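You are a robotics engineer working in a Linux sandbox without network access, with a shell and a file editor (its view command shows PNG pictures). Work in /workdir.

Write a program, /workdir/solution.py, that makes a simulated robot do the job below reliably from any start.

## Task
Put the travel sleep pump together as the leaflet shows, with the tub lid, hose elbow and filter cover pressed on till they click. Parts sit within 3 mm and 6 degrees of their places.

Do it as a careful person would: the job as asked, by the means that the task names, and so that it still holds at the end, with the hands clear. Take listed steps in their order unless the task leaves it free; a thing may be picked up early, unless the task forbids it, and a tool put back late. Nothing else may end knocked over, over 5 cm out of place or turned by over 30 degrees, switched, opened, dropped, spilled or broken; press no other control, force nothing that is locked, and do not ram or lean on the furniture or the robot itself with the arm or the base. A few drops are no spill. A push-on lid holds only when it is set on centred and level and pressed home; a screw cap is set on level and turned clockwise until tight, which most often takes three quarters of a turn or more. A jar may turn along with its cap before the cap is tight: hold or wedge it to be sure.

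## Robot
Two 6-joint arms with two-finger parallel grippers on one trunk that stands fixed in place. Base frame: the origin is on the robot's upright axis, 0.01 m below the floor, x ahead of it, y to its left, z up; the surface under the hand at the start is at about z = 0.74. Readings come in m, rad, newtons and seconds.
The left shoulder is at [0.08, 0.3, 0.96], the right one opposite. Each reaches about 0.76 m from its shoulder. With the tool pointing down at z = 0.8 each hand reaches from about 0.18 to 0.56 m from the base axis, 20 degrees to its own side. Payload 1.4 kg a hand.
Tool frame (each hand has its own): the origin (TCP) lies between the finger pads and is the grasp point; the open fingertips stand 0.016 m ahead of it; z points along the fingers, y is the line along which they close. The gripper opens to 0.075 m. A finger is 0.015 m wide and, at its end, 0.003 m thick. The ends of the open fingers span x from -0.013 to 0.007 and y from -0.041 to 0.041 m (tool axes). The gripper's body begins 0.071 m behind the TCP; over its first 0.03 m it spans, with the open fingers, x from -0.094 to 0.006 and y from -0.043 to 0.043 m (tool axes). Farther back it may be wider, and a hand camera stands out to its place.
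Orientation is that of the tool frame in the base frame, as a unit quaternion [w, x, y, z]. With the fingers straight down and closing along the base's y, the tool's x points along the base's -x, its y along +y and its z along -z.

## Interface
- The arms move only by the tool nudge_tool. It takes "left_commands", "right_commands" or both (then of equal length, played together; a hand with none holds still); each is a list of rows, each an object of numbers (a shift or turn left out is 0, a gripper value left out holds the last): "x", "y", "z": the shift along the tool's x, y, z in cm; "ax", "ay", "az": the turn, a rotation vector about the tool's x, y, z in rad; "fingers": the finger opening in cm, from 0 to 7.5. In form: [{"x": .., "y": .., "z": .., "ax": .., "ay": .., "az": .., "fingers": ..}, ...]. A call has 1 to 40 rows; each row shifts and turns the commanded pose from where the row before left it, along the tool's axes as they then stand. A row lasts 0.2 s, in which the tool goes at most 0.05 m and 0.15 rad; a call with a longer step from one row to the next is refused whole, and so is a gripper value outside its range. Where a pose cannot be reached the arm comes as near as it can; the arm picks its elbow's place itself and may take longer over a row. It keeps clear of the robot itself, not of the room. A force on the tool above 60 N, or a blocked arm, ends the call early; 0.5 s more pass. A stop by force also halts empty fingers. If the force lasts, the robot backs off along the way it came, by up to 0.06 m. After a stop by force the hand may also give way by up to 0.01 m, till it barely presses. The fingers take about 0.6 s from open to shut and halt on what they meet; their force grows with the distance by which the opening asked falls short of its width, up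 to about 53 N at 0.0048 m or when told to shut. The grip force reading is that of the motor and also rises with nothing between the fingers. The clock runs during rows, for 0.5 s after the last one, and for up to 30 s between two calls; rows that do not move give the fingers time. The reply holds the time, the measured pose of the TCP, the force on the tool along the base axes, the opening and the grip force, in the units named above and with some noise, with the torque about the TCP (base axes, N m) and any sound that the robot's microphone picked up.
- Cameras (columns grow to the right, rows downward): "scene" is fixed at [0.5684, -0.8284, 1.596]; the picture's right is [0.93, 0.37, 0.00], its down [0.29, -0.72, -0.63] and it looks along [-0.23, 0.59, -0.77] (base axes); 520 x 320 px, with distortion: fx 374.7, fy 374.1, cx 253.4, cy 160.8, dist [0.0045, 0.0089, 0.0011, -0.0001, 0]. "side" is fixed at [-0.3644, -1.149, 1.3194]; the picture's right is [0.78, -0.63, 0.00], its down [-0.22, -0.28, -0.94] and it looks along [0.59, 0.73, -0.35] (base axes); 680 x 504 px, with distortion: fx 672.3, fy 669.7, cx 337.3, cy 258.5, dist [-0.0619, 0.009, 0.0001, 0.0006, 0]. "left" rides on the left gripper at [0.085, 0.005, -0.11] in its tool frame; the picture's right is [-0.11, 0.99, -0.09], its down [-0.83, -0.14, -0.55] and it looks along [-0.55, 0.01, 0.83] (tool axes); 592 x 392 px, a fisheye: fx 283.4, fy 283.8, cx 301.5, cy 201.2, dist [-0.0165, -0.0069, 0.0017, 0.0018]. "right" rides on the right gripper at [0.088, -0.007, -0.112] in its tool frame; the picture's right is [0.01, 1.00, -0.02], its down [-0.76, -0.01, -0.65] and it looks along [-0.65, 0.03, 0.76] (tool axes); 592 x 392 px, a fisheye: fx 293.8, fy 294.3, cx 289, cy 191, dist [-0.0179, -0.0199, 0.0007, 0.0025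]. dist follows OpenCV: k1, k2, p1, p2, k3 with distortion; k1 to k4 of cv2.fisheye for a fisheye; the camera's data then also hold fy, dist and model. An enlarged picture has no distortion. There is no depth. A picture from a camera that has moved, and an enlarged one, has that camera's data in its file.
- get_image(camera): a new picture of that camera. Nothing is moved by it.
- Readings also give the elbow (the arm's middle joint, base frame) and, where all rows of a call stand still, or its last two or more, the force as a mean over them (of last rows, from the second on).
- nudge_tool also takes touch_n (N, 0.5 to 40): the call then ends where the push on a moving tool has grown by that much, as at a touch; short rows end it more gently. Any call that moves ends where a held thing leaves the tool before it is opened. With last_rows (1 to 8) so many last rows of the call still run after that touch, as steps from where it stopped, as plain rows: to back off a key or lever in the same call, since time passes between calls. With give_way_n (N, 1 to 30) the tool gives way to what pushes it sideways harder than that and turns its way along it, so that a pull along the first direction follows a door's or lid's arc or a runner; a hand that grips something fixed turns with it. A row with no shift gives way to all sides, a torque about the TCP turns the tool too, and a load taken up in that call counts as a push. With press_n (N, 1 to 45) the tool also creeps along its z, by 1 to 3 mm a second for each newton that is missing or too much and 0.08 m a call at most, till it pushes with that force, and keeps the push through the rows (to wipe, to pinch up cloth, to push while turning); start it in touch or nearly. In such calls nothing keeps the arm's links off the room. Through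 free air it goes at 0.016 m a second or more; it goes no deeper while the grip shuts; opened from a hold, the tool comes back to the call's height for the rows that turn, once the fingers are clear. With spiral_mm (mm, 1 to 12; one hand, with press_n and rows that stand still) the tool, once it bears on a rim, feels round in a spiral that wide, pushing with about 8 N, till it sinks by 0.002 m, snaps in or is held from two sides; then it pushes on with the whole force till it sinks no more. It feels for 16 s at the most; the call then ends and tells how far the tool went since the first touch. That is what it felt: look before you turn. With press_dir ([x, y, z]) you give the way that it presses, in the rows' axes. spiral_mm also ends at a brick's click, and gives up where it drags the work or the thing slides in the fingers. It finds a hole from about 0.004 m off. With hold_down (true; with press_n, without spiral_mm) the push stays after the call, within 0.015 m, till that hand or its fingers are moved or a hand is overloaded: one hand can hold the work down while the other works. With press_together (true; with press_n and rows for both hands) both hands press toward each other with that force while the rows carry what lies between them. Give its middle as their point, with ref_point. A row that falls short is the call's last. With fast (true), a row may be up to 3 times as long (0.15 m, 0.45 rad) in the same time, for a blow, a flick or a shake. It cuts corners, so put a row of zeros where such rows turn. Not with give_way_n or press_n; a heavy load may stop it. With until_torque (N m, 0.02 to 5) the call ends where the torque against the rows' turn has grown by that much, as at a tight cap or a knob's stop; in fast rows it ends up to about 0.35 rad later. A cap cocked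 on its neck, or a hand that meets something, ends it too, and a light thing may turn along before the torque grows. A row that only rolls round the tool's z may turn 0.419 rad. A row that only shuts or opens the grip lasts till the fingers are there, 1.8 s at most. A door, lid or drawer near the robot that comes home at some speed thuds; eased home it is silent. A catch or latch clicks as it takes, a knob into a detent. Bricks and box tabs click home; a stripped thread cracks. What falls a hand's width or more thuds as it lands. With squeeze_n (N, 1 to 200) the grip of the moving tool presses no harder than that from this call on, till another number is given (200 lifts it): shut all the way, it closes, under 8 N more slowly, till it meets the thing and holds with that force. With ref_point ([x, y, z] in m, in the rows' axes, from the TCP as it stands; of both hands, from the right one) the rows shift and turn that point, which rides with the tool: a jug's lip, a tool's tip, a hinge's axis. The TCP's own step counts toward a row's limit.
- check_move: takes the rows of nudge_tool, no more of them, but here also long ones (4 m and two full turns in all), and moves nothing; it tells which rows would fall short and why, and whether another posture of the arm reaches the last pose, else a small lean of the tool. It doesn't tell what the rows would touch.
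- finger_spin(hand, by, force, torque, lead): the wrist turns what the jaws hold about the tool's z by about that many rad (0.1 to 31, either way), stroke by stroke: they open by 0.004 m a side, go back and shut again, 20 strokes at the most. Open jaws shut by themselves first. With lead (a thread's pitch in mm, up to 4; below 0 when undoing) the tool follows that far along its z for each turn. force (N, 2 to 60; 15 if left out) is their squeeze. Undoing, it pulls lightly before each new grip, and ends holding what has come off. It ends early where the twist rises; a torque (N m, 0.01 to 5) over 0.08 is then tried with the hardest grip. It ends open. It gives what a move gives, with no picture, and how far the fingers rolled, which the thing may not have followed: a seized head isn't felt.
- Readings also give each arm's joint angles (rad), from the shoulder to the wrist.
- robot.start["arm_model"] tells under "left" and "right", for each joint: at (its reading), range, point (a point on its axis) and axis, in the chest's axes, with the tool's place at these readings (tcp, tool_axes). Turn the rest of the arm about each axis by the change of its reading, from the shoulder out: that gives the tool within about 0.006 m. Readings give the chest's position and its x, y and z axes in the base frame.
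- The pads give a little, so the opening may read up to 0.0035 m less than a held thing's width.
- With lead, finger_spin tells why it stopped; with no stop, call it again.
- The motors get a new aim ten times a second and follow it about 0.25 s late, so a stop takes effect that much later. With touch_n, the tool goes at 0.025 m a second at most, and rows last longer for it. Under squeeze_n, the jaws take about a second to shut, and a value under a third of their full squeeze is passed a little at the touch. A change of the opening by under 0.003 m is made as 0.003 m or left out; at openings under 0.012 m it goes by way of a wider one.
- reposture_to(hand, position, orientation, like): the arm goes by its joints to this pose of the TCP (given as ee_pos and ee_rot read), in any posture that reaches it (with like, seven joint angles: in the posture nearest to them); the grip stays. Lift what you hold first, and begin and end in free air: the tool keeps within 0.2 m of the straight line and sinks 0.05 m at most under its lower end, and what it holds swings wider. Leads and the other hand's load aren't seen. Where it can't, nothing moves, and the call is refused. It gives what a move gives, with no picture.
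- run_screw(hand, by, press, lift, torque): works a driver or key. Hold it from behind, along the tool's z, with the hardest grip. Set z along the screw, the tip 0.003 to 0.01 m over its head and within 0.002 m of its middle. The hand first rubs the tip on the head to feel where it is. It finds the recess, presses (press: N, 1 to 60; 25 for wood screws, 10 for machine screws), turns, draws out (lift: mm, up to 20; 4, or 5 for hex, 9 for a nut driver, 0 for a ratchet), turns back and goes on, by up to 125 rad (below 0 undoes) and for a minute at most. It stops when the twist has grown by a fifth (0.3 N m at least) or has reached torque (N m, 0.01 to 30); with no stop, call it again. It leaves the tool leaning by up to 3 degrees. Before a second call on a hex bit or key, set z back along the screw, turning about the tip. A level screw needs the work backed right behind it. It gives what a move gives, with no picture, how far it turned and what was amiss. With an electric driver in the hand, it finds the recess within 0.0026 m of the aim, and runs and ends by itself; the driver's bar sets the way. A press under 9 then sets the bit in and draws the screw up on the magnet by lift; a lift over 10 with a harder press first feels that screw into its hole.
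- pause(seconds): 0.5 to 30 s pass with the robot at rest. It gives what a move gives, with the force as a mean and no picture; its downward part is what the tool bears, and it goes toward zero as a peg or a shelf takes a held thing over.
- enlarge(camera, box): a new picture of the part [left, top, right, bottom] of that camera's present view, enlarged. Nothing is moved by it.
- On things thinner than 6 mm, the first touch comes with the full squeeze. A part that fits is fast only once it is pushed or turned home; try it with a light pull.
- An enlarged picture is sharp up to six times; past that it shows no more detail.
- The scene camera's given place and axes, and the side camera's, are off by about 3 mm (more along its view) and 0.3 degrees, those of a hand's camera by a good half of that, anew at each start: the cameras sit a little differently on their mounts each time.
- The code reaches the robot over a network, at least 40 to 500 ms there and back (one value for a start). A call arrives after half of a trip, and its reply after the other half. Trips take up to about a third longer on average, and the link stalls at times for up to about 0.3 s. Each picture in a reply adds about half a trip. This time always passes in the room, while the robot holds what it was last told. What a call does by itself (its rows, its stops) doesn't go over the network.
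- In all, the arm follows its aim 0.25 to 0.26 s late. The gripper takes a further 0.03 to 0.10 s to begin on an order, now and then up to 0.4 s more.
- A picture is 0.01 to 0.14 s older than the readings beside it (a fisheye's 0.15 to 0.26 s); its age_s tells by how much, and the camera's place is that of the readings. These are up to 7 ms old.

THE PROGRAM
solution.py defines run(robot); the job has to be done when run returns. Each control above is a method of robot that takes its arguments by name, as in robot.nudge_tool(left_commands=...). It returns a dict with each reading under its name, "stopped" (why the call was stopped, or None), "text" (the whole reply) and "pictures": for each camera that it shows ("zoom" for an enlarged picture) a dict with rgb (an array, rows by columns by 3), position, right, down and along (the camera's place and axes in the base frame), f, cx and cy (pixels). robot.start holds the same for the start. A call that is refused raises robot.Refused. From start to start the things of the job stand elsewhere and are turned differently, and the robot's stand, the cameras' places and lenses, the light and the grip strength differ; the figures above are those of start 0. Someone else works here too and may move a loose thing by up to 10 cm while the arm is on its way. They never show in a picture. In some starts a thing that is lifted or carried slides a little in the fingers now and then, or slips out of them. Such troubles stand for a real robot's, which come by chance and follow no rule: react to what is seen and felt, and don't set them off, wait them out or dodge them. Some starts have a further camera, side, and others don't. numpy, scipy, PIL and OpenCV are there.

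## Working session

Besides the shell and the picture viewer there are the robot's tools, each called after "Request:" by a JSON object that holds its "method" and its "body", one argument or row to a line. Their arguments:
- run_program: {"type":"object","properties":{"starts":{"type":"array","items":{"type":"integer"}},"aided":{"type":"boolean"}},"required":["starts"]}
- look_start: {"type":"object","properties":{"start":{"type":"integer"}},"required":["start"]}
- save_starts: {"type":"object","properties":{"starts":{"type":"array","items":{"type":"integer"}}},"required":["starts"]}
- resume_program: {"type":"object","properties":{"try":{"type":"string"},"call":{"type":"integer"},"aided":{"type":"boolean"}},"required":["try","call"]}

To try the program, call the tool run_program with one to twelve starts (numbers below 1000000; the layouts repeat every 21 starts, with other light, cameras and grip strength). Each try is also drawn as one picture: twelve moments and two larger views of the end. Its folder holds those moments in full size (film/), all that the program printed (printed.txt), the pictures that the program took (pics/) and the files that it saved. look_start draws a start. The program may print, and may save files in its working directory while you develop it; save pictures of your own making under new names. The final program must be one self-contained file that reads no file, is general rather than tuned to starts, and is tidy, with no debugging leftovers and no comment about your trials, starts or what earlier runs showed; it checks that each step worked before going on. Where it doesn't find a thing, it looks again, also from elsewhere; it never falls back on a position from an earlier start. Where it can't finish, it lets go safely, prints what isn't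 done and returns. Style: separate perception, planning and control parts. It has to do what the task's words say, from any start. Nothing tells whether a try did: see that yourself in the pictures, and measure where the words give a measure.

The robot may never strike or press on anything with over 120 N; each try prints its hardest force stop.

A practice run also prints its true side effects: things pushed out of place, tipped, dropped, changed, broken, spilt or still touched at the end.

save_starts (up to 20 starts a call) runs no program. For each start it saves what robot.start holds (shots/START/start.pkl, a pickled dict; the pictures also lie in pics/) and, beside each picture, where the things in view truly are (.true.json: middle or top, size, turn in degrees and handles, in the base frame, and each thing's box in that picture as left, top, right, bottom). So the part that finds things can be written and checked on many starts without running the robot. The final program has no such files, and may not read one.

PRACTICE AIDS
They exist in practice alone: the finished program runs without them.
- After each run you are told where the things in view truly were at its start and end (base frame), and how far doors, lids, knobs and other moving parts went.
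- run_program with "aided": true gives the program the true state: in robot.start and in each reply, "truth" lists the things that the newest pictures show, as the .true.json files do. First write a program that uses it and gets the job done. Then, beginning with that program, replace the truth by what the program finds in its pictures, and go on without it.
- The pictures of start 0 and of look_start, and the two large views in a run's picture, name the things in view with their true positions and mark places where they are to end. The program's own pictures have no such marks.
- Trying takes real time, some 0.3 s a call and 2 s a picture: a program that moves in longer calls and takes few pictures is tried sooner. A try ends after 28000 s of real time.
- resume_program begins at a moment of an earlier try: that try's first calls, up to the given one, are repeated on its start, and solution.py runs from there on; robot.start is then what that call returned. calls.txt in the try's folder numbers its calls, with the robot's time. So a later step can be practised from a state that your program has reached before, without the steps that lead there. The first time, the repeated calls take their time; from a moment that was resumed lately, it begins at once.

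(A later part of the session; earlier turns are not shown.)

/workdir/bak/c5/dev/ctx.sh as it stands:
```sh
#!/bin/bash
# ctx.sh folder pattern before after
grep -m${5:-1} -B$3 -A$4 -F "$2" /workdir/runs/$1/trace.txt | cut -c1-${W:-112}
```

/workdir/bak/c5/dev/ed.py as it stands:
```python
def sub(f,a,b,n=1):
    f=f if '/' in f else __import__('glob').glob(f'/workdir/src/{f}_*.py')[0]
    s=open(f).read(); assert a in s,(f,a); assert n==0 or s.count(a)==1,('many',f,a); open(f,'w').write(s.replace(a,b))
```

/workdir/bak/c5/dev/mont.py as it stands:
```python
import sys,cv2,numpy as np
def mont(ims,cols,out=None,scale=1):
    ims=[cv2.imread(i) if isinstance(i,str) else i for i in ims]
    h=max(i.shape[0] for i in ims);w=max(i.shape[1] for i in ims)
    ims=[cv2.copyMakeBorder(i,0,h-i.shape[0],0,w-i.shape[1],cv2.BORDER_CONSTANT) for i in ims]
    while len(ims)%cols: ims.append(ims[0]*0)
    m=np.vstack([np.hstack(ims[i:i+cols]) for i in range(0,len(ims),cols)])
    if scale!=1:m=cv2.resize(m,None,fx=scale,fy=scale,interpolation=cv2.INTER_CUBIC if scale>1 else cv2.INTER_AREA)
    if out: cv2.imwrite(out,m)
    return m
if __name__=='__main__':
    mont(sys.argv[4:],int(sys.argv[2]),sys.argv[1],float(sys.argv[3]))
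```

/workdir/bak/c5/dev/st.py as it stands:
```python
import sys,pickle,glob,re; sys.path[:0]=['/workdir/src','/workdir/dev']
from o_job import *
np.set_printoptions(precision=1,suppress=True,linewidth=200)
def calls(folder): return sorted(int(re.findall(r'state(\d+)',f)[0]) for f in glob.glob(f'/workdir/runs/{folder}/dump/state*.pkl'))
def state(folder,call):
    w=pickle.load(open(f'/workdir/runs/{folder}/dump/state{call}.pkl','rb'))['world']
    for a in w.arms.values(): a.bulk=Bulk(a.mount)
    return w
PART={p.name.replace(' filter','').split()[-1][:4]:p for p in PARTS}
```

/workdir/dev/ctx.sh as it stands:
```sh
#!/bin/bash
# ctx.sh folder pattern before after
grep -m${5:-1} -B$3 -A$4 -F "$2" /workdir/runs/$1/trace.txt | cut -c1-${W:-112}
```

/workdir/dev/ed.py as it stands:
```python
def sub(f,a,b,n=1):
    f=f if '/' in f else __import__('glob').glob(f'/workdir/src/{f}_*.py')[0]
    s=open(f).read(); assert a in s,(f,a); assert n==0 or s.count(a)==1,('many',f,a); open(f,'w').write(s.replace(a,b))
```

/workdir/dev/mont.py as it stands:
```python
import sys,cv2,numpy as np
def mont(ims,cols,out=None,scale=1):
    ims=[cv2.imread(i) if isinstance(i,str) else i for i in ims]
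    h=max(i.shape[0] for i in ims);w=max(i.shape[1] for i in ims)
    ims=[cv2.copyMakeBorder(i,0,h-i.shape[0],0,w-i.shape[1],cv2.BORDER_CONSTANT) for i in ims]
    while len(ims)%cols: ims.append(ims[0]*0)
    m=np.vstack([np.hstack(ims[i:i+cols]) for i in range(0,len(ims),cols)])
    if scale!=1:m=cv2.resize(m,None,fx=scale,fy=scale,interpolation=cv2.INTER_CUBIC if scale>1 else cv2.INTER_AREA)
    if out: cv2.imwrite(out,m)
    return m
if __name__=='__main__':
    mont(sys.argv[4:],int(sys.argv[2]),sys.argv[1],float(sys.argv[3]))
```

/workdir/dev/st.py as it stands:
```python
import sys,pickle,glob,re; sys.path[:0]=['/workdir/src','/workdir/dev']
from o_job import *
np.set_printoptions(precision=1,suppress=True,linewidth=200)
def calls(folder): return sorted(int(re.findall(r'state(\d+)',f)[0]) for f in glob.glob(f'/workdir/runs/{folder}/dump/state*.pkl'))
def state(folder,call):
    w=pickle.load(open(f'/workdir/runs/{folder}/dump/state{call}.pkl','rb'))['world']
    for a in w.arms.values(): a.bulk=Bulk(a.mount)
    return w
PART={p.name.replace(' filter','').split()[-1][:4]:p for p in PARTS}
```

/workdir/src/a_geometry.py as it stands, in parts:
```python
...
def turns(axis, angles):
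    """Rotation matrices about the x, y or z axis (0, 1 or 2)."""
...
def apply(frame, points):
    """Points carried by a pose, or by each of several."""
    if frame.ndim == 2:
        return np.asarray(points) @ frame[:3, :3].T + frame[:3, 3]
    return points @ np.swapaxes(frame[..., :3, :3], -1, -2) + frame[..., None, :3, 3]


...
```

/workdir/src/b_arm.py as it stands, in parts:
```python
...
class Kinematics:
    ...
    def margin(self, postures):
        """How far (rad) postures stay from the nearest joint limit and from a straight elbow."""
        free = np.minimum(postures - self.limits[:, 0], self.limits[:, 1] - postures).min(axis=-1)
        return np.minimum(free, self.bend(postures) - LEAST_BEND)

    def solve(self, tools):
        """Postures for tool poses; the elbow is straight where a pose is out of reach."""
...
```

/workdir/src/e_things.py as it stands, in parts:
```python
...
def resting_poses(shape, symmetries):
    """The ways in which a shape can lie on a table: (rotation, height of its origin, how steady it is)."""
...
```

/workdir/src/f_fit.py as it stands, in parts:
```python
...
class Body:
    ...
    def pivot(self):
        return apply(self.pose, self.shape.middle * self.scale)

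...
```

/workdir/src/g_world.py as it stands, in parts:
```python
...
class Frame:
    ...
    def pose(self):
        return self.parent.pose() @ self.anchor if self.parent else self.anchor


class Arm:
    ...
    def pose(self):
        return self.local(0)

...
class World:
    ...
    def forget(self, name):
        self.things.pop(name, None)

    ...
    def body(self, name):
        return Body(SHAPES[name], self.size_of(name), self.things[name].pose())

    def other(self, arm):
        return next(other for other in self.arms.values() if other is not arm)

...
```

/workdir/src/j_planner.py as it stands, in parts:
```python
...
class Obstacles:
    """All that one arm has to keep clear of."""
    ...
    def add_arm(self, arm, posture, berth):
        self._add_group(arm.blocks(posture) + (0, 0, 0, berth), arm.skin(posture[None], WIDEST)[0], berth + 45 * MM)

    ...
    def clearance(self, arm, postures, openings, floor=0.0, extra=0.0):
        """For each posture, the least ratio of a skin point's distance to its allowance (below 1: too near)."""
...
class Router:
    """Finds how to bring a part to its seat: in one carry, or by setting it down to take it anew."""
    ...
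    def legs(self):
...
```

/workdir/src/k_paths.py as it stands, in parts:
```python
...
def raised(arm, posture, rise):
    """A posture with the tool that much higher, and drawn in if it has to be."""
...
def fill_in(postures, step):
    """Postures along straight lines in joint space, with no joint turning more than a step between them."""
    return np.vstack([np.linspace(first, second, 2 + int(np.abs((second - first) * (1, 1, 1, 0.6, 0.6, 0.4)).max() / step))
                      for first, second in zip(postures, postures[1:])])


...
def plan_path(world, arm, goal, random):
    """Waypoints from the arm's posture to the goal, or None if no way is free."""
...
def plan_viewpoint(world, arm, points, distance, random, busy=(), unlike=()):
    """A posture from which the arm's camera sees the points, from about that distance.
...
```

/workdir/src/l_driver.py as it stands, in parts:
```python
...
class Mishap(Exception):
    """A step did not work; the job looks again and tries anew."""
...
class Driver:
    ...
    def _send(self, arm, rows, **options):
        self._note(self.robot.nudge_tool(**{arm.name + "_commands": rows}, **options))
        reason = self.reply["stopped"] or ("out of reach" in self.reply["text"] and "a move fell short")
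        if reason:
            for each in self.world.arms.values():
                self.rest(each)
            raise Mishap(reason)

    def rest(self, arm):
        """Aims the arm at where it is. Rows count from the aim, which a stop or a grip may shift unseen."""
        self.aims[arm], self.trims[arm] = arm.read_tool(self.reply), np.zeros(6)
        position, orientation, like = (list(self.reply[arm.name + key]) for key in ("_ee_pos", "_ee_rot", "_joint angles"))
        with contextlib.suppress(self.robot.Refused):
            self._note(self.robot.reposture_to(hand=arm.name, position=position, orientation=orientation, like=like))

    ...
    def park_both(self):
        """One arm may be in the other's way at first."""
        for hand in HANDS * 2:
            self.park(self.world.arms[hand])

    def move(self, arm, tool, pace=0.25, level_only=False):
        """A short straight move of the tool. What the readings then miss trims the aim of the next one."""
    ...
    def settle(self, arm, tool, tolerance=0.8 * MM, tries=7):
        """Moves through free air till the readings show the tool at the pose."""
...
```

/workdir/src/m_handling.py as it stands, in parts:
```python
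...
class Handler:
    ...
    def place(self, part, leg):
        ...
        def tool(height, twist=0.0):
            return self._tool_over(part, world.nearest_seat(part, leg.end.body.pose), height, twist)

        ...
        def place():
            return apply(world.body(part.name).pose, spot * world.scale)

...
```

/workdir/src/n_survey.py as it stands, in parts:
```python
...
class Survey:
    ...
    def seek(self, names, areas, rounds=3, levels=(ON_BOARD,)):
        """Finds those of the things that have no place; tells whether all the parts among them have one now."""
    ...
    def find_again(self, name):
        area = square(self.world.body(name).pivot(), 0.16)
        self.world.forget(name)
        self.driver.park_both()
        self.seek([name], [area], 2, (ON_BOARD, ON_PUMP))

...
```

```bash
cd /workdir && cat src/i_search.py src/n_survey.py
```

```text
from h_eyes import *  # build: drop

DIRECTIONS = 8
ON_BOARD, ON_PUMP = 9 * MM, 88 * MM                 # about how high above the table a loose part may lie
MOVED = spread([0.08, 0.08, 0], [0, 0, 3 * DEG])    # what someone else may do to a thing


def colour_mask(picture, bounds):
    return cv2.inRange(picture.colours(), *np.array(bounds, float)) // 255


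def edge_maps(picture, shape, tolerance):
    """For each direction, how much it looks as if an edge of the shape ran within `tolerance` pixels."""
    (along_x, along_y), floor = picture.slopes(0.5 * tolerance)
    xx, yy, xy = (np.einsum("ijk,ijk->ij", *pair) for pair in ((along_x, along_x), (along_y, along_y), (along_x, along_y)))
    power, angle = xx + yy, np.arctan2(2 * xy, xx - yy)
    strength = power / (power + 4 * (floor * shape.contrast) ** 2) * (power > 0.6 * cv2.dilate(power, None))
    disc = cv2.getStructuringElement(cv2.MORPH_ELLIPSE, (2 * round(0.7 * tolerance) + 1,) * 2)
    maps = np.dstack([cv2.dilate(strength * np.maximum(np.cos(angle - 2 * math.pi * step / DIRECTIONS), 0) ** 2, disc)
                      for step in range(DIRECTIONS)])
    maps = cv2.GaussianBlur(maps, (0, 0), 0.4 * tolerance)
    clutter = cv2.GaussianBlur(maps.mean(axis=2), (0, 0), 2 * tolerance)[..., None]
    coloured = cv2.dilate(colour_mask(picture, shape.colour), disc, iterations=2)[..., None]
    return ((maps - 0.5 * clutter + 0.3) * (0.3 + 0.7 * coloured) * 190).clip(0, 255).astype(np.uint8)


def headings(shape, rotation, height, span=(0, 2 * math.pi)):
    """Poses over the origin in which a resting shape is tried."""
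    count = math.ceil((span[1] - span[0]) * shape.radius / (2.4 * search_grain(shape)))
    return poses(height * UP, turns(2, np.linspace(*span, count, endpoint=False)) @ rotation)


def search_grain(shape):
    return max(2 * MM, shape.radius / 28)


def match_tile(picture, maps, bodies, centre, count):
    """For each body, how well its contour meets edges when it is shifted to each point of a square grid."""
    grain = search_grain(bodies[0].shape)
    contours = [Contour(picture, body.at(shifted(body.pose, centre)), NO_BLOCKS, 70, cropped=False) for body in bodies]
    cells = [np.round((contour.points - centre) / grain).astype(int) for contour in contours]
    low, high = np.vstack(cells).min(axis=0), np.vstack(cells).max(axis=0)
    z, x, y = np.mgrid[low[2]:high[2] + 1, low[0] - count:high[0] + count + 1, low[1] - count:high[1] + count + 1]
    pixels = np.round(picture.project(np.stack([x, y, z], axis=-1) * grain + centre)).astype(int)
    columns, rows = np.moveaxis(np.clip(pixels, -1, picture.size), -1, 0)
    unseen = np.pad(maps, ((0, 1), (0, 1), (0, 0)), constant_values=80)
    windows = np.lib.stride_tricks.sliding_window_view(np.moveaxis(unseen[rows, columns], -1, 0).copy(),
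                                                       (2 * count + 1,) * 2, axis=(2, 3))
    for contour, cell in zip(contours, cells):
        directions = np.round(np.arctan2(*contour.normals.T[::-1]) * DIRECTIONS / math.pi).astype(int) % DIRECTIONS
        x, y, z = (cell - low).T
        slimness = max(0.3 - np.linalg.eigvalsh(contour.normals.T @ contour.normals)[0] / len(cell), 0)
        yield windows[directions, z, x, y].sum(axis=0, dtype=np.uint16) / (190 * len(cell)) - slimness


def likely_places(picture, bodies, area, blocks, wanted):
    """The few level shifts of the bodies, into the area (two corners), that best meet the edges: (score, body)."""
    shape, eye = bodies[0].shape, picture.pose[:3, 3]
    grain, level = search_grain(shape), np.mean([body.pivot()[2] for body in bodies])
    distance = np.linalg.norm([*np.mean(area, axis=0), level] - eye)
    maps = edge_maps(picture, shape, max(grain * picture.focal[0] / distance, 1))
    extent = np.ptp(area, axis=0)
    tiles = np.ceil(extent / (0.35 * distance)).astype(int)
    count = math.ceil((extent / tiles).max() / grain / 2)
    found = []
    for tile in np.ndindex(*tiles):
        centre = np.append(area[0] + extent * np.add(tile, 0.5) / tiles, 0)
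        if unit(centre + level * UP - eye) @ picture.pose[:3, 2] > 0.35:
            for body, scores in zip(bodies, match_tile(picture, maps, bodies, centre, count)):
                peaks = np.argwhere(scores == cv2.dilate(scores, np.ones((9, 9))))
                found += [(scores[tuple(peak)], body.at(shifted(body.pose, centre + np.append(peak - count, 0) * grain)))
                          for peak in peaks[np.argsort(-scores[tuple(peaks.T)])[:2]]]
    places = []
    for score, body in sorted(found, key=lambda entry: -entry[0]):
        if len(places) == wanted or score < 0.5:
            break
        if (not any(alike(body, other) for _, other in places) and has_room(body, blocks)
                and hidden(eye, body.points(), blocks).mean() < 0.6):
            places.append((score, body))
    return places


def has_room(body, blocks):
    """Whether a body can be where it is without lying in something else."""
    foot = body.pose[None, :3, 3] + 3 * MM * UP
    return np.mean(block_distances(blocks, body.points()) < -3.5 * MM) < 0.2 and block_distances(blocks, foot)[0] > 0


def alike(first, second):
    distance, angle = gap(first.pose, second.pose)
    return distance < 4 * search_grain(first.shape) and angle < 20 * DEG


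def doubt_of_place(picture, body, tilt):
    """How far a body that was matched in one picture may be from the truth."""
    grain, sight = search_grain(body.shape), np.pad(body.pivot() - picture.pose[:3, 3], (0, 3))
    return spread(grain, [tilt, tilt, 1.5 * grain / body.shape.radius]) + np.outer(sight, sight) * 0.025 ** 2


def colour_share(picture, fit):
    """How much of a fitted contour has the shape's own colour beside it."""
    contour, mask = fit.evidence.contours[0], colour_mask(picture, fit.body.shape.colour)
    beside = contour.normals * np.maximum(1.5 * MM * contour.zoom, 2.5)[:, None]
    return cv2.remap(mask, np.float32([contour.pixels + beside, contour.pixels - beside]), None,
                     cv2.INTER_NEAREST).max(axis=0).mean()


def square(middle, half):
    return np.array([np.subtract(middle[:2], half), np.add(middle[:2], half)])


def level_points(area, height):
    """A grid over an area at one height."""
    return np.array([(x, y, height) for x, y in itertools.product(*np.linspace(*area, 7).T)])


class View:
    """Pictures of a piece of the table from one place: one of the whole and one of each quarter."""

    def __init__(self, eyes, camera, area, quarters=True):
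        areas, half = [area], np.ptp(area, axis=0) / 4
        if quarters:
            areas += [square(area.mean(axis=0) + half * corner, half) for corner in itertools.product((1, -1), (1, -1))]
        height = eyes.world.table_height() + 25 * MM
        self.shots = [(eyes.close_up(camera, level_points(piece, height), 30 * MM), piece) for piece in areas]

    def shots_for(self, shape):
        return self.shots[:1] if shape.radius > 0.1 else self.shots[1:]

    def pictures_of(self, body):
        def outside(shot):
            return np.max((shot[1] - body.pivot()[:2]) * [[1], [-1]])

        shot = min(self.shots_for(body.shape), key=outside)
        return [shot[0]] if outside(shot) < body.shape.radius / 2 else []


class Claim:
    """A guess at where a thing is, refined by one picture after another. Each that should show it has a vote."""

    CAMERA_DOUBT = spread(2.5 * MM, 0.4 * DEG)

    def __init__(self, name, body, doubt, pictures, blocks):
        self.name, self.body, self.pictures, self.votes = name, body, pictures, []
        for picture in pictures:
            screens = np.vstack([blocks, picture.screens])
            if sum(self.votes) < 0 or len(Contour(picture, self.body, screens, 50).points) < 18:
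                continue
            both = doubt + self.CAMERA_DOUBT
            fit = Fit([(picture, self.body, screens)], both, count=160)
            self.votes.append(fit.shown and min(fit.support - 0.5, 2 * fit.all_round) * math.sqrt(fit.shown)
                              - 0.5 * max(0.65 - colour_share(picture, fit), 0))
            if self.votes[-1] > 0:
                share = doubt @ np.linalg.inv(both)
                doubt = doubt - share @ (both - np.linalg.inv(fit.information + np.linalg.inv(both))) @ share.T
                self.body = self.body.moved(share @ fit.vector)

    def weight(self):
        """What the votes come to; one picture alone proves nothing."""
        return sum(self.votes) * (sum(vote > 0.03 for vote in self.votes) >= 2)


class Finder:
    """Finds things whose place is not known."""

    TABLE_HEIGHT = 0.74

    def __init__(self, world, eyes):
        self.world, self.eyes = world, eyes

    def _adopt_pump(self, picture, seen):
        """Brings the belief into line with the pump as it was seen; it may have been moved since it was seen last."""
        world, noise = self.world, spread(1 * MM, 0.3 * DEG)
        for _ in range(2):
            body, eye = world.body(PUMP), world.cameras[picture.camera].pose()
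            local = inverse(picture.pose) @ seen.pose
            target = body.at(eye @ pose(local[:3, 3] * body.scale / seen.scale, local[:3, :3]))
            motion = [*target.pivot() - body.pivot(), *turn_vector(target.pose[:3, :3] @ body.pose[:3, :3].T)]
            rates = world.seen_rates(PUMP, picture.camera)
            stayed, moved = (surprise(motion, world.doubt(rates) + noise + extra) for extra in (0, MOVED))
            if moved > MOST_SURPRISE:
                return False
            if stayed > moved + 12:
                world.loosen(PUMP, MOVED)
            world.learn(rates, motion, noise / 9, keep_doubt=True)
        return self.eyes.measure(picture, PUMP, spread(1.5 * MM, 0.7 * DEG))

    def _stances(self, name, any_face, level):
        """The poses over the origin in which a thing may rest."""
        shape, table = SHAPES[name], self.world.table_height()
        part = next((part for part in PARTS if part.name == name), None)
        if part is None:
            return headings(shape, np.eye(3), table, (-0.7, 0.7) if name == LEAFLET else (0, 2 * math.pi))
        stances = []
        for rotation, height, steadiness in part.rests:
            if any_face or rotation[2, 2] > 0.9 or rotation[2, 2] > -0.5 and part.topples and steadiness > 0.35:
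                repeats = np.sum(rotation[2] @ part.symmetries[:, :3, :3] @ rotation[2] > 0.9)
                stances += list(headings(shape, rotation, table + level + height, (0, 2 * math.pi / repeats)))
        return stances

    def _claims(self, name, views, stances, blocks):
        bodies = [Body(SHAPES[name], self.world.size_of(name), frame) for frame in stances]
        places = [(score, body, picture, view) for view in views for picture, area in view.shots_for(SHAPES[name])
                  for score, body in likely_places(picture, bodies, area, np.vstack([blocks, picture.screens]), 4)]
        claims = []
        for _, body, picture, view in sorted(places, key=lambda place: -place[0])[:20]:
            if not any(claim.weight() > 0.5 and alike(claim.body, body) for claim in claims):
                doubt = doubt_of_place(picture, body, (0.5 if name in STANDING_FLAT else 5) * DEG)
                others = [each for other in views if other is not view for each in other.pictures_of(body)]
                claims.append(Claim(name, body, doubt, [picture, *others], blocks))
        return claims

    def find(self, names, views, any_face=False, level=ON_BOARD):
        """Places one of these things, which look alike, where the views agree best; tells whether they do."""
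        world = self.world
        blocks = np.vstack([world.body(name).blocks() for name in world.things])
        claims = (self._claims(name, views, self._stances(name, any_face, level), blocks) for name in names)
        best = max(itertools.chain(*claims), key=Claim.weight, default=None)
        if best is None or best.weight() < 0.28:
            return False
        if best.name in BOARDS:
            best = max((Claim(name, Body(SHAPES[name], world.scale, best.body.pose @ level_pose((0, 0, 0), heading)),
                              spread(MM, 0.3 * DEG), best.pictures, blocks)
                        for name in names for heading in (0, math.pi)), key=Claim.weight)
        if best.name in STANDING_FLAT:
            world.put(best.name, level_pose((*best.body.pose[:2, 3], world.table_height()), heading_of(best.body.pose)),
                      spread([3 * MM, 3 * MM, MM], [0.1 * DEG, 0.1 * DEG, DEG]))
        else:
            world.put(best.name, best.body.pose, spread(3 * MM, 2 * DEG))
        return True

    def find_pump(self, picture, area):
        """Finds the pump with a camera whose own pose may be far off, and so learns that pose."""
        world, shape = self.world, SHAPES[PUMP]
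        known = PUMP in world.things
        table = world.table_height() if known else self.TABLE_HEIGHT
        span = heading_of(world.body(PUMP).pose) + np.array([-0.15, 0.2]) if known else (0, 2 * math.pi)
        frames = np.vstack([headings(shape, np.eye(3), table + share * (picture.pose[2, 3] - table), span)
                            for share in (-0.1, -0.05, 0, 0.05, 0.1)])
        blocks, tilt = self.eyes.blocks(PUMP), (3 if picture.camera in HANDS else 0.5) * DEG
        fits = [Fit([(picture, body, blocks)], doubt_of_place(picture, body, tilt))
                for _, body in likely_places(picture, [Body(shape, world.scale, frame) for frame in frames], area, blocks, 5)]
        fit = max((fit for fit in fits if fit.shown > 0.3 and fit.support > 0.6),
                  key=lambda fit: fit.support + 0.1 * fit.shown, default=None)
        if fit is None:
            return False
        if not known:
            world.put(PUMP, level_pose((*fit.body.pose[:2, 3], table), heading_of(fit.body.pose)),
                      spread([0.1, 0.1, 0.015], [0.05 * DEG, 0.05 * DEG, 20 * DEG]))
        return self._adopt_pump(picture, fit.body)
from m_handling import *  # build: drop

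# Things that are easy to tell come first, since they may hide the others or look like them.
SEARCH_ORDER = [LEAFLET, "water tub", "tub seal", "tub lid", "filter cover", "coarse filter", "hose elbow",
                *BOARDS, "baffle", "pleated filter"]


class Survey:
    """Looks round till each thing has been seen in one place from two sides."""

    def __init__(self, world, eyes, driver, random):
        self.world, self.eyes, self.driver, self.random = world, eyes, driver, random
        self.finder = Finder(world, eyes)
        self.table = []

    def begin(self):
        for hand in HANDS:
            self.eyes.find_own_fingers(hand)
        self._find_pump()
        middle = self.world.body(PUMP).pivot()[1]
        self.table = [square((0.51, middle + side * 0.24), 0.24) for side in (1, -1)]
        seen = [self._sees_pump_again(hand) for hand in HANDS]
        for arm, count in zip(self.world.arms.values(), seen):
            self._calibrate(arm, count)
        if not self.eyes.look_at(PUMP, ["scene"]):
            self._sees_pump_again("scene")
        self.finder.find([LEAFLET], [View(self.eyes, camera, square((0.75, middle), (0.2, 0.3)), quarters=False)
                                     for camera in self.eyes.lenses])
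        self.seek(SEARCH_ORDER, self.table)

    def _find_pump(self):
        area = square((0.48, 0), (0.22, 0.4))
        for swivel in (0, 0.3, 0.5):
            if swivel:
                for arm in self.world.arms.values():
                    self.driver.follow(arm, [arm.home + (-swivel * np.sign(arm.kinematics.foot[1]), -swivel, 0, 0, 0, 0)])
            for camera in ("scene", *HANDS, "side"):
                if camera in self.eyes.lenses and self._sees_pump(camera, area, Finder.TABLE_HEIGHT):
                    return
                self.world.forget(PUMP)
        raise Mishap("the pump is nowhere to be seen")

    def _sees_pump(self, camera, area, height):
        return self.finder.find_pump(self.eyes.close_up(camera, level_points(area, height + 0.04), 0.1), area)

    def _sees_pump_again(self, camera):
        pump = self.world.body(PUMP)
        return any(self._sees_pump(camera, square(pump.pivot(), reach), pump.pose[2, 3]) for reach in (0.07, 0.17))

    def _calibrate(self, arm, seen):
        """Learns an arm's errors from how its camera sees the pump from several sides."""
        sights = []
        while seen < 4 and len(sights) < 7:
            self.view(arm, self.world.body(PUMP).points(), 0.3 if seen else 0.4, sights)
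            seen += bool(seen and self.eyes.look_at(PUMP, [arm.name]) or self._sees_pump_again(arm.name))
        if not seen:
            raise Mishap("the %s hand's camera does not see the pump" % arm.name)
        self.driver.park(arm)

    def view(self, arm, points, distance, sights):
        """Brings a hand's camera to where it sees the points otherwise than along these lines of sight."""
        with contextlib.suppress(Mishap):
            self.driver.travel(arm, plan_viewpoint(self.world, arm, points, distance, self.random, unlike=sights))
        sights.append(points.mean(axis=0) - self.world.cameras[arm.name].pose()[:3, 3])

    def _onlooker(self, spot):
        """The empty hand that is best placed to look at a spot, with its fingers out of its camera's way."""
        arm = min(self.world.arms.values(),
                  key=lambda arm: abs(arm.kinematics.foot[1] - spot[1]) + bool(self.world.held_by(arm)))
        if arm.opening < WIDEST - 5 * MM:
            self.driver.set_fingers(arm, WIDEST)
        return arm

    def _photograph(self, area, sights):
        """Views of an area from two places that are not among the sights yet, and at first from the scene camera."""
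        views = [] if sights else [View(self.eyes, "scene", area)]
        middle, width = area.mean(axis=0), np.ptp(area, axis=0).max()
        arm = self._onlooker(middle)
        for _ in range(2):
            self.view(arm, level_points(square(middle, 0.38 * width), self.world.table_height()), 0.2 + width / 2, sights)
            views.append(View(self.eyes, arm.name, area))
        self.driver.park(arm)
        return views

    def seek(self, names, areas, rounds=3, levels=(ON_BOARD,)):
        """Finds those of the things that have no place; tells whether all the parts among them have one now."""
        latest, sights = [], [[] for _ in areas]
        for attempt in range(rounds):
            earlier, latest = latest, [view for area, taken in zip(areas, sights) for view in self._photograph(area, taken)]
            views = latest + earlier
            for name in names:
                missing = [each for each in (BOARDS if name in BOARDS else [name]) if each not in self.world.things]
                if missing and not self.finder.find(missing, views) and name not in STANDING_FLAT:
                    any(self.finder.find(missing, views, True, level) for level in levels)
            if all(name in self.world.things or name in STANDING_FLAT and attempt for name in names):
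                return True
        return False

    def sees_from_elsewhere(self, name):
        """Looks from other sides for a thing near its place; tells whether two of these looks showed it."""
        world = self.world
        arm, seen = self._onlooker(world.body(name).pivot()), 0
        sights = [world.body(name).pivot() - world.cameras[arm.name].pose()[:3, 3]]
        world.loosen(name, spread(3 * MM, 5 * DEG))
        while seen < 2 and len(sights) < 3 + seen:
            self.view(arm, world.body(name).points(), 0.24, sights)
            self.eyes.look_at(PUMP, [arm.name])
            seen += bool(self.eyes.look_at(name, [arm.name]))
        return seen == 2

    def find_again(self, name):
        area = square(self.world.body(name).pivot(), 0.16)
        self.world.forget(name)
        self.driver.park_both()
        self.seek([name], [area], 2, (ON_BOARD, ON_PUMP))

    def find_pump_again(self):
        arm, sights = self._onlooker(self.world.body(PUMP).pivot()), []
        seen = self._sees_pump_again("scene")
        while seen < 2 and len(sights) < 4:
            self.view(arm, self.world.body(PUMP).points(), 0.4, sights)
            seen += self._sees_pump_again(arm.name)
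        if not seen:
            raise Lost(PUMP)
```

```bash
cd /workdir && cat src/k_paths.py; dev/ctx.sh 040_start73 '[304]' 3 9; dev/ctx.sh 040_start73 '[412]' 14 0
```

```text
from j_planner import *  # build: drop


def raised(arm, posture, rise):
    """A posture with the tool that much higher, and drawn in if it has to be."""
    tool = arm.tools(posture)
    inward = unit((arm.kinematics.foot - tool[:3, 3]) * (1, 1, 0))
    for height, draw in itertools.product((rise, rise / 2), (0, 0.015, 0.03, 0.06, -0.03, -0.06)):
        lifted, margin = arm.solve(shifted(tool, height * UP + draw * inward))
        if margin > 0.02:
            return lifted
    return posture


def fill_in(postures, step):
    """Postures along straight lines in joint space, with no joint turning more than a step between them."""
    return np.vstack([np.linspace(first, second, 2 + int(np.abs((second - first) * (1, 1, 1, 0.6, 0.6, 0.4)).max() / step))
                      for first, second in zip(postures, postures[1:])])


def path_clearance(world, arm, obstacles, waypoints):
    """The least clearance along a path; more room is asked for the farther it is from its ends."""
    postures = fill_in(waypoints, 0.03)
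    tools = arm.tools(postures)
    from_ends = np.minimum(*(np.abs(postures - end).max(axis=1) for end in postures[[0, -1]]))
    extra = np.clip(0.06 * (from_ends - 0.05), 0, 15 * MM)
    clearance = obstacles.clearance(arm, postures, arm.opening, extra=extra)
    held = world.held_by(arm)
    if held:
        points = apply(tools @ world.things[held].anchor, SHAPES[held].points * world.scale)
        clearance = np.minimum(clearance, obstacles.distances(points).min(axis=1) / (3 * MM + extra))
    return clearance[from_ends > 0.02].min(initial=ROOMY)


def plan_path(world, arm, goal, random):
    """Waypoints from the arm's posture to the goal, or None if no way is free."""
    obstacles = Obstacles(world, arm)
    start = arm.posture
    heights = [arm.tools(end)[2, 3] - world.table_height() for end in (start, goal)]

    def candidates():
        if np.abs(goal - start).max() < 0.4 or min(heights) > 0.15:
            yield [start, goal]
        for detours, level in itertools.product((0, 12), (0.13, 0.18, 0.24)):
            first, last = (raised(arm, end, max(level - height, 15 * MM)) for end, height in zip((start, goal), heights))
            if not detours:
                yield [start, first, last, goal]
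            for _ in range(detours):
                middle = (first + last) / 2 + random.normal((0, -0.3, 0.1, 0, 0, 0), 0.25)
                if arm.kinematics.margin(middle) > 0.02:
                    yield [start, first, middle, last, goal]

    best = 0.5, None
    for waypoints in candidates():
        best = max(best, (path_clearance(world, arm, obstacles, waypoints), waypoints), key=lambda entry: entry[0])
        if best[0] >= 1:
            break
    return best[1]


def plan_viewpoint(world, arm, points, distance, random, busy=(), unlike=()):
    """A posture from which the arm's camera sees the points, from about that distance.

    It stays clear of the other arm in each of the `busy` postures, and in the last of them it looks past
    that arm. `unlike` holds lines of sight from which the new one should differ. Failing that, it only keeps away."""
    count, centre = 6000, points.mean(axis=0)
    rotations = (turns(2, random.uniform(0, 2 * math.pi, count)) @ turns(1, random.uniform(0, 1.2, count))
                 @ turns(2, random.uniform(0, 2 * math.pi, count)) @ FINGERS_DOWN)
    ranges = distance * np.exp(random.uniform(-0.3, 0.8, count))
    sights = unit(random.uniform((-0.6, -0.6, 1), (0.6, -0.25, 1), (count, 3)))
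    tools = poses(centre - (rotations @ apply(arm.mount, sights * ranges[:, None])[..., None])[..., 0], rotations)
    postures, margins = arm.solve(tools)
    eyes = (tools @ arm.mount)[:, :3, 3]
    costs = np.abs(np.log(ranges / distance)) + 0.12 * np.abs(postures - arm.posture).sum(axis=1)
    local = apply(inverse(tools @ arm.mount), points[::4])
    across, down = np.moveaxis(local[..., :2] / local[..., 2:], -1, 0)
    costs += 3 * np.mean((np.abs(across) > 1.2) | (down < -0.7) | (down > 0.05), axis=1)
    costs += 4 * np.maximum(0.7 - unit(eyes - centre)[:, 2], 0)
    for sight in unlike:
        costs += 1.5 * (unit(centre - eyes) @ unit(sight)) ** 4
    safe = (margins > 0.08) & (tools[:, 2, 3] > world.table_height() + 0.13) & (tools[:, 0, 3] < 0.55)
    order = np.flatnonzero(safe)[np.argsort(costs[safe])]
    other = world.other(arm)
    obstacles = Obstacles(world, arm)
    for posture in busy:
        obstacles.add_arm(other, posture, 45 * MM)
    screens = np.vstack([other.blocks(busy[-1] if len(busy) else None), world.body(PUMP).blocks()])
    for batch in np.array_split(order, len(order) // 60 + 1):
        batch = batch[obstacles.clearance(arm, postures[batch], WIDEST, extra=15 * MM) >= 1]
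        if len(batch):
            return postures[min(batch, key=lambda index: costs[index] + 2 * hidden(eyes[index], points, screens).mean())]
    retreats = arm.home + np.outer(np.linspace(-0.8, 0.8, 9), (1, 0, 0, 0, 0, 0)) - (0, 0.3, 0, 0, 0, 0)
    return retreats[np.argmax(obstacles.clearance(arm, retreats, WIDEST, extra=15 * MM))]


def plan_twist(world, arm, wanted, tool, heights):
    """As much of a twist, either way, as the arm has reach and room for; `tool` gives its pose at a height and twist."""
    obstacles = Obstacles(world, arm)
    for twist in np.array([1, -1, 0.7, -0.7]) * wanted:
        postures, margins = arm.solve(np.array([tool(height, twist * share) for height in heights for share in (0.5, 1)]))
        if margins.min() > 0.08 and obstacles.clearance(arm, postures, arm.opening).min() >= 1.5:
            return twist
    return 0.0


def tool_on_spot(rotations, spot):
    """Tool poses whose lowest fingertip corner lies on the spot."""
    corners = rotations @ TIP_CORNERS.T
    second = np.clip(0.5 + (corners[..., 2:, 0] - corners[..., 2:, 1]) / (2 * MM), 0, 1)
    return poses(spot - corners[..., 0] * (1 - second) - corners[..., 1] * second, rotations)


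def plan_push(world, name, spot, opening, random):
    """The arm and the turn of its tool for pushing down on a spot of a thing, or None."""
    count, options = 3000, []
    rotations = turns(2, random.uniform(0, 2 * math.pi, count)) @ turns(1, random.uniform(-1.1, 0.5, count)) @ FINGERS_DOWN
    tools = tool_on_spot(rotations, spot)
    tips = [spot + side * opening / 2 * rotations[..., 1] - 2.5 * MM * UP for side in (1, -1)]
    off_part = np.maximum(*(block_distances(world.body(name).blocks(), tip) for tip in tips)) / MM
    for arm in world.arms.values():
        postures = arm.solve(tools)[0]
        wrist_levers = np.linalg.norm(arm.kinematics.levers(postures, TIP_CORNERS[1])[:, 3:, 2], axis=1)
        costs = reach_costs(world, arm, tools, 25 * MM) + wrist_levers / 0.1 + 2 * off_part
        best = np.argsort(costs)[:150]
        others, everything = (Obstacles(world, arm, without, with_other_arm=False) for without in ([name], []))
        just_above = arm.solve(shifted(tools[best], 4 * MM * UP))[0]
        clearance = np.minimum(others.clearance(arm, postures[best], opening),
                               2 * everything.clearance(arm, just_above, opening) - 1.5)
        costs = costs[best] + np.where(clearance >= 1, 1 / np.maximum(clearance, 1), np.inf)
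        options.append((costs.min(), arm, rotations[best[costs.argmin()]]))
    cost, arm, rotation = min(options, key=lambda option: option[0])
    return (arm, rotation) if np.isfinite(cost) else None
## HOME tub lid
== step hose elbow call 304 cpu 76
## route elbo R20(25,31)6.4+L44(-34,56)4.2 short 0.0 tcp [ 9.6 19.3 28.8]
## ! [304] no way is free for the left arm
t437 l rise<back_off z169.1 e(-0 0 -1) F(5 -4 1) o75.0 
t442 l travel<park z247.7 e(1 -0 -1) F(4 -3 1) o75.0 
t445 r travel<park z289.8 e(1 0 -0) F(-2 2 -2) o75.0 
== step hose elbow call 307 cpu 95
## route elbo R20(29,35)6.4+L44(-35,55)4.4 short 0.0 tcp [ 8.4 19.9 28.8]
## ! [307] no way is free for the left arm
== step hose elbow call 307 cpu 115
## route elbo R20(31,36)6.8+L44(-34,56)4.3 short 0.0 tcp [ 7.9 21.3 28.8]
t479 l travel<stand_by z313.2 e(-1 1 -1) F(0 -1 2) o75.0 
  fit139 right pleated filter sup 0.76 shown 1.00 [0.6 -0.7 -1.5|-0.3 2.4 0.2] r0.06 c1.00 
  fit140 scene pleated filter sup 0.63 shown 1.00 [-0.0 0.3 0.1|0.1 -2.1 -0.2] r0.07 c1.00 
t643 r set_fingers<pick z83.2 e(-1 0 -2) F(-3 -1 -1) o24.6 
t645 r settle<pick z66.5 e(1 -0 1) F(-8 -1 -0) o24.6 
  fit141 right pleated filter sup 0.81 shown 1.00 [0.5 -0.2 -0.1|0.0 -1.5 -0.1] r0.08 c1.00 
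  fit142 scene pleated filter sup 0.72 shown 1.00 [-0.3 0.1 0.2|0.1 -0.5 0.0] r0.07 c1.00 
t648 r settle<pick z43.8 e(-1 0 2) F(-7 -2 1) o24.6 
t649 r settle<pick z37.5 e(-2 0 -0) F(6 0 -1) o24.6 
t650 r settle<pick z37.9 e(-2 -0 -1) F(-1 -1 -0) o24.6 
t651 r settle<pick z37.9 e(-2 -1 -2) F(-2 -0 -1) o24.6 
t652 r settle<pick z40.5 e(0 -0 1) F(1 0 -0) o24.6 
t654 r settle<pick z37.7 e(-2 -0 -1) F(6 1 -1) o24.6 
t655 r settle<pick z37.8 e(-2 -1 -2) F(-2 -0 -1) o24.6 
t656 r settle<pick z41.6 e(2 0 2) F(-8 -1 1) o24.6 
## ! [412] the fingers did not get to the pleated filter
```

```bash
cd /workdir/dev && export OPENBLAS_NUM_THREADS=1 && python - <<'EOF'
from st import *
w=state('040_start73',307); p=PART['elbo']; rnd=np.random.default_rng(0)
leg=Router(w,p,rnd).legs()[0]; arm=leg.arm; o=w.other(arm)
tools=[leg.start.body.pose@leg.grasp,leg.end.body.pose@leg.grasp]; body=leg.end.body
postures=[arm.solve(t)[0] for t in tools]; above=[raised(arm,q,.1) for q in postures]; busy=[*fill_in([arm.posture,*above],.4),*postures]
sight=body.pivot()-(tools[-1]@arm.mount)[:3,3]; print(body.pivot()*1e3,o.posture/DEG,w.free_sides)
for i in range(6):
    v=plan_viewpoint(w,o,apply(body.pose,body.shape.points*body.scale),.3,rnd,busy,[sight]); P=plan_path(w,o,v,rnd); ob=Obstacles(w,o)
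    print(v/DEG,o.tools(v)[:3,3]*1e3,P and len(P),ob.clearance(o,fill_in([o.posture,v],.2),WIDEST))
EOF
```

```text
[360.1 194.3 730.2] [-34.6  22.1  80.8  76.5  -0.5 -33.9] (np.float64(-0.5761724235466679), np.float64(0.438149908640108))
[ 11.1   5.   80.4  77.   -0.4 -34.4] [ 378.2  334.1 1058. ] None [ 4.   4.   4.   4.  -1.8]
[ 11.1   5.   80.4  77.   -0.4 -34.4] [ 378.2  334.1 1058. ] None [ 4.   4.   4.   4.  -1.8]
[ 11.1   5.   80.4  77.   -0.4 -34.4] [ 378.2  334.1 1058. ] None [ 4.   4.   4.   4.  -1.8]
[ 11.1   5.   80.4  77.   -0.4 -34.4] [ 378.2  334.1 1058. ] None [ 4.   4.   4.   4.  -1.8]
[-16.9 -53.6 122.7  73.8   3.1  20.9] [ 187.6  288.2 1033.6] 2 [4.  4.  4.  4.  3.3 2.6 2.4 2.9]
[ 11.1   5.   80.4  77.   -0.4 -34.4] [ 378.2  334.1 1058. ] None [ 4.   4.   4.   4.  -1.8]
```

```bash
cd /workdir && dev/ctx.sh 040_start64 '[320]' 6 0;  dev/ctx.sh 040_start64 '[362]' 32 0
```

```text
== step hose elbow call 316 cpu 81
## route elbo L47(53,-38)5.5+R27(14,14)1.7 short 0.0 tcp [ 7.8 10.1 38.8]
t436 r travel<stand_by z141.7 e(0 -1 1) F(-3 -0 1) o74.5 
t438 l set_fingers<pick z173.2 e(0 1 1) F(-4 1 2) o74.9 
t442 l travel<pick z72.5 e(1 0 1) F(0 -0 1) o74.9 
  fit119 left hose elbow sup 0.60 shown 0.57 [0.2 -1.4 1.5|9.8 0.6 0.4] r0.07 c0.74 
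## ! [320] the hose elbow lies otherwise than was planned for
t493 l settle<pick z26.4 e(-1 0 -0) F(-2 1 2) o67.1 
t494 l settle<pick z26.5 e(-1 2 -1) F(-0 -0 -0) o67.1 
t495 l settle<pick z27.7 e(-0 1 0) F(-2 1 1) o67.1 
t496 l settle<pick z27.7 e(0 1 0) F(0 -1 -0) o67.1 
t497 l settle<pick z27.7 e(1 0 1) F(1 1 -0) o67.1 
t498 l settle<pick z27.3 e(1 1 1) F(0 -0 0) o67.1 
t499 l settle<pick z27.1 e(1 1 0) F(0 0 -2) o67.1 
t501 l set_fingers<pick z27.0 e(0 1 0) F(-0 -1 0) o46.8 
t504 l rise<pick z70.5 e(0 0 -2) F(-0 0 -2) o46.8 
  fit122 left hose elbow sup 0.58 shown 0.62 [-0.1 -0.7 -0.5|0.2 2.5 0.4] r-0.02 c0.43 
t512 l travel<_set_down z65.1 e(0 2 0) F(-1 -0 2) o46.8 
  fit123 left hose elbow sup 0.61 shown 0.63 [0.5 0.6 0.3|1.5 -0.8 -0.7] r0.01 c0.92 
  fit124 right hose elbow sup 0.58 shown 0.62 [-3.2 1.2 0.6|1.0 -0.3 2.0] r0.01 c0.93 REJECT
  fit125 scene hose elbow sup 0.68 shown 0.38 [-1.3 0.0 -0.4|0.7 -0.6 0.9] r0.14 c0.98 
t515 l settle<_set_down z47.1 e(0 1 -0) F(-0 -0 2) o46.8 
t516 l settle<_set_down z47.3 e(1 1 0) F(0 -0 1) o46.8 
t517 l settle<_set_down z47.3 e(0 1 0) F(-0 -0 -0) o46.8 
t518 l lower<_set_down z44.2 e(1 1 -1) F(-3 1 2) o46.8 
t520 l lower<_set_down z42.7 e(1 1 0) F(-2 0 3) o46.8 
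t521 l lower<_set_down z42.2 e(0 -0 2) F(-2 1 4) o46.8 
t522 l lower<_set_down z42.3 e(-0 -2 5) F(2 -0 5) o46.8 
t524 l lower<_set_down z42.8 e(-0 -1 2) F(-0 1 -1) o46.8 
t525 l rest<let_go z42.9 e(0 -0 0) F(0 -1 -1) o46.8 
t526 l set_fingers<let_go z42.8 e(0 -0 0) F(0 -0 0) o53.0 
t529 l rise<let_go z87.0 e(-0 -0 -1) F(-0 0 -2) o53.0 
== step hose elbow call 357 cpu 117
## route elbo R27(18,18)1.7 short 0.0 tcp [-1.  -3.8 33.8]
t534 l travel<stand_by z275.1 e(0 -1 -1) F(3 0 0) o53.0 
t536 r set_fingers<pick z142.7 e(-2 -0 1) F(-0 -0 2) o74.5 
t540 r travel<pick z82.2 e(-3 -0 2) F(-0 -1 2) o74.5 
  fit126 right hose elbow sup 0.79 shown 0.66 [-1.9 1.5 0.1|1.5 -0.3 12.2] r0.24 c0.99 
  fit127 scene hose elbow sup 0.74 shown 0.59 [1.0 -1.5 -1.6|-0.1 -0.1 0.9] r0.16 c0.98 
## ! [362] the hose elbow lies otherwise than was planned for
```

```bash
cd /workdir && python - <<'EOF'
import sys; sys.path.insert(0,'dev')
from ed import sub
sub('l','''        options = {"squeeze_n": squeeze} if squeeze else {}
        self._send(arm, [{"fingers": float(min(opening, WIDEST) * 100)}, {}, {}], **options)
''','''        """A stop may halt the fingers half way, so they are told again."""
        options = {"squeeze_n": squeeze} if squeeze else {}
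        for _ in range(3):
            with contextlib.suppress(Mishap):
                return self._send(arm, [{"fingers": float(min(opening, WIDEST) * 100)}, {}, {}], **options)
''')
sub('l','''    def settle(self, arm, tool, tolerance=0.8 * MM, tries=7):
        """Moves through free air till the readings show the tool at the pose."""
        for _ in range(tries):
            self.move(arm, tool)
            miss = (arm.pose()[:3, 3] - tool[:3, 3]) * (1, 1, 0.6)
            if np.linalg.norm(miss) < tolerance and gap(arm.pose(), tool)[1] < tolerance / (55 * MM):
                return
''','''    def settle(self, arm, tool, tolerance=0.8 * MM):
        """Moves through free air till the readings show the tool at the pose, asking less of it with each try."""
        for attempt in range(9):
            self.move(arm, tool)
            miss = np.linalg.norm((arm.pose() - tool)[:3, 3] * (1, 1, 0.6))
            if max(miss, gap(arm.pose(), tool)[1] * 55 * MM) < tolerance + (attempt / 7) ** 2 * MM:
                return
''')
sub('l','''class Lost(Mishap):''','''class Impasse(Exception):
    """The job cannot go on."""


class Lost(Mishap):''')
sub('n','raise Mishap("the pump is nowhere to be seen")','raise Impasse("the pump is nowhere to be seen")')
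sub('n','''raise Mishap("the %s hand's camera does not see the pump" % arm.name)''','''raise Impasse("the %s hand's camera does not see the pump" % arm.name)''')
sub('o','''not self.survey.seek([part.name], self.survey.table):
            raise Mishap(''','''not self.survey.seek([part.name], self.survey.table, rounds=6):
            raise Impasse(''')
sub('o','''    except (Mishap, robot.Refused) as mishap:
        print("Stopped, since %s. Not done: %s." % (mishap,''','''    except (Impasse, Mishap, robot.Refused) as reason:
        print("Stopped, since %s. Not done: %s." % (reason,''')
sub('o','raise Mishap(trouble or','raise Impasse(trouble or')
sub('k','''    retreats = arm.home + np.outer(np.linspace(-0.8, 0.8, 9), (1, 0, 0, 0, 0, 0)) - (0, 0.3, 0, 0, 0, 0)
    return retreats[np.argmax(obstacles.clearance(arm, retreats, WIDEST, extra=15 * MM))]
''','''    return plan_retreat(world, arm, obstacles, random)


def plan_retreat(world, arm, obstacles, random):
    """The raised posture that keeps farthest from obstacles to come, and clear of those that are there."""
    postures = random.uniform((-1.0, -1.0, 0.8, 0.3, 0, -1.0), (1.0, 0.1, 2.2, 1.4, 0, 1.0), (400, 6))
    now, later = (each.clearance(arm, postures, WIDEST, extra=15 * MM) for each in (Obstacles(world, arm), obstacles))
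    merits = np.minimum(later, 1.5) - 0.05 * np.abs(postures - arm.posture).sum(axis=1)
    return postures[np.argmax(np.where((now >= 1) & (arm.kinematics.margin(postures) > 0.05), merits, -np.inf))]
''')
sub('e','''        self.rests = resting_poses(shape, self.symmetries)
''','''        self.quarter_turn = pose(shape.middle, turns(1, math.pi / 2 * square)) @ pose(-shape.middle)
        self.rests = resting_poses(shape, np.vstack([self.symmetries, self.symmetries @ self.quarter_turn]))
''')
sub('e','''    which it enters more easily."""''','''    which it enters more easily. square: it looks the same when it stands on its side."""''')
sub('e','''fit=LOOSE, flips=(2,), squeeze=25, twist=0.0):''','''fit=LOOSE, flips=(2,), squeeze=25, twist=0.0,
                 square=False):''')
sub('e','twist=30 * DEG),','twist=30 * DEG, square=True),')
sub('n','''    def find_again(self, name):
        area = square(self.world.body(name).pivot(), 0.16)
        self.world.forget(name)
        self.driver.park_both()
        self.seek([name], [area], 2, (ON_BOARD, ON_PUMP))
''','''    def find_again(self, part):
        """Looks round a part's last place. Of two poses that look the same, it has the one that it could fall into."""
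        world, before = self.world, self.world.body(part.name)
        world.forget(part.name)
        self.driver.park_both()
        if self.seek([part.name], [square(before.pivot(), 0.16)], 2, (ON_BOARD, ON_PUMP)):
            thing = world.things[part.name]
            thing.anchor = max(thing.anchor, thing.anchor @ part.quarter_turn,
                               key=lambda frame: abs(frame[:3, 0] @ before.pose[:3, 0]) - abs(frame[2, 0]))
''')
sub('o','self.survey.find_again(lost)','self.survey.find_again(part)')
EOF
cd dev; export OPENBLAS_NUM_THREADS=1; python - <<'EOF'
from st import *
for p in PARTS: print(p.name,[(r[0][2].round(1),round(r[2],2)) for r in p.rests])
w=state('040_start73',307); p=PART['elbo']; rnd=np.random.default_rng(0)
leg=Router(w,p,rnd).legs()[0]; arm=leg.arm; o=w.other(arm)
tools=[leg.start.body.pose@leg.grasp,leg.end.body.pose@leg.grasp]; body=leg.end.body
postures=[arm.solve(t)[0] for t in tools]; above=[raised(arm,q,.1) for q in postures]; busy=[*fill_in([arm.posture,*above],.4),*postures]
sight=body.pivot()-(tools[-1]@arm.mount)[:3,3]
ob=Obstacles(w,o)
for q in busy: ob.add_arm(arm,q,.045)
for i in range(4):
    v=plan_viewpoint(w,o,apply(body.pose,body.shape.points*body.scale),.3,rnd,busy,[sight]); P=plan_path(w,o,v,rnd)
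    print(v/DEG,o.tools(v)[:3,3]*1e3,P and len(P),ob.clearance(o,v[None],WIDEST,extra=.015))
EOF
```

```text
water tub [(array([1., 0., 0.]), np.float64(1.03)), (array([0., 0., 1.]), np.float64(0.97)), (array([-0.,  0., -1.]), np.float64(0.97)), (array([0., 1., 0.]), np.float64(0.52))]
baffle [(array([0., 1., 0.]), np.float64(13.72)), (array([1., 0., 0.]), np.float64(0.07))]
tub seal [(array([-0.,  0., -1.]), np.float64(6.52)), (array([0., 0., 1.]), np.float64(5.06))]
tub lid [(array([0., 0., 1.]), np.float64(1.44)), (array([-0.,  0., -1.]), np.float64(0.99)), (array([ 0.7,  0. , -0.7]), np.float64(0.04))]
hose elbow [(array([ 1. , -0.1,  0. ]), np.float64(0.39)), (array([-1. , -0.1,  0. ]), np.float64(0.39)), (array([0., 0., 1.]), np.float64(0.23)), (array([-0.,  0., -1.]), np.float64(0.23)), (array([0.1, 1. , 0. ]), np.float64(0.07)), (array([-0., -1.,  0.]), np.float64(0.07)), (array([ 0.1, -0.6,  0.8]), np.float64(0.05))]
pleated filter [(array([0., 1., 0.]), np.float64(4.73)), (array([0., 0., 1.]), np.float64(0.15)), (array([1., 0., 0.]), np.float64(0.14))]
coarse filter [(array([0., 1., 0.]), np.float64(2.55)), (array([0., 0., 1.]), np.float64(0.3)), (array([1., 0., 0.]), np.float64(0.25))]
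filter cover [(array([0., 0., 1.]), np.float64(1.02)), (array([-0.,  0., -1.]), np.float64(1.02)), (array([0., 1., 0.]), np.float64(0.91)), (array([1., 0., 0.]), np.float64(0.56))]
[-23.9  -7.3  53.9  72.2   0.  -30. ] [ 340.4  155.8 1270.7] 2 [2.]
[-49.5   4.8  48.1  69.2   0.  -17. ] [ 302.2    9.2 1240.3] 2 [2.5]
[-47.2 -67.8 125.9  69.9  20.7 -90.3] [ 172.7  211.  1072.3] 5 [1.2]
[-16.5 -16.3  57.4  77.2   0.  -29.2] [ 298.1  208.8 1275.7] 2 [2.1]
```

```bash
cd /workdir && python - <<'EOF'
import sys; sys.path.insert(0,'dev')
from ed import sub
sub('e','(1 + 0.01 * rest[0][2, 2])','(1 + 0.1 * rest[0][2, 2])')
EOF
cd dev; python -c "
from st import *
print([(r[0][2].round(1),round(r[2],2)) for r in PARTS[1].rests],[p.topples for p in PARTS])"; cd ..; python dev/mont.py view/m.png 3 0.6 $(ls shots/{49,51,52,53,54,55}/pics/000_side.png 2>/dev/null | head -3)
```

```text
[(array([0., 1., 0.]), np.float64(13.72)), (array([1., 0., 0.]), np.float64(0.07))] [False, False, False, False, True, True, True, False]
```

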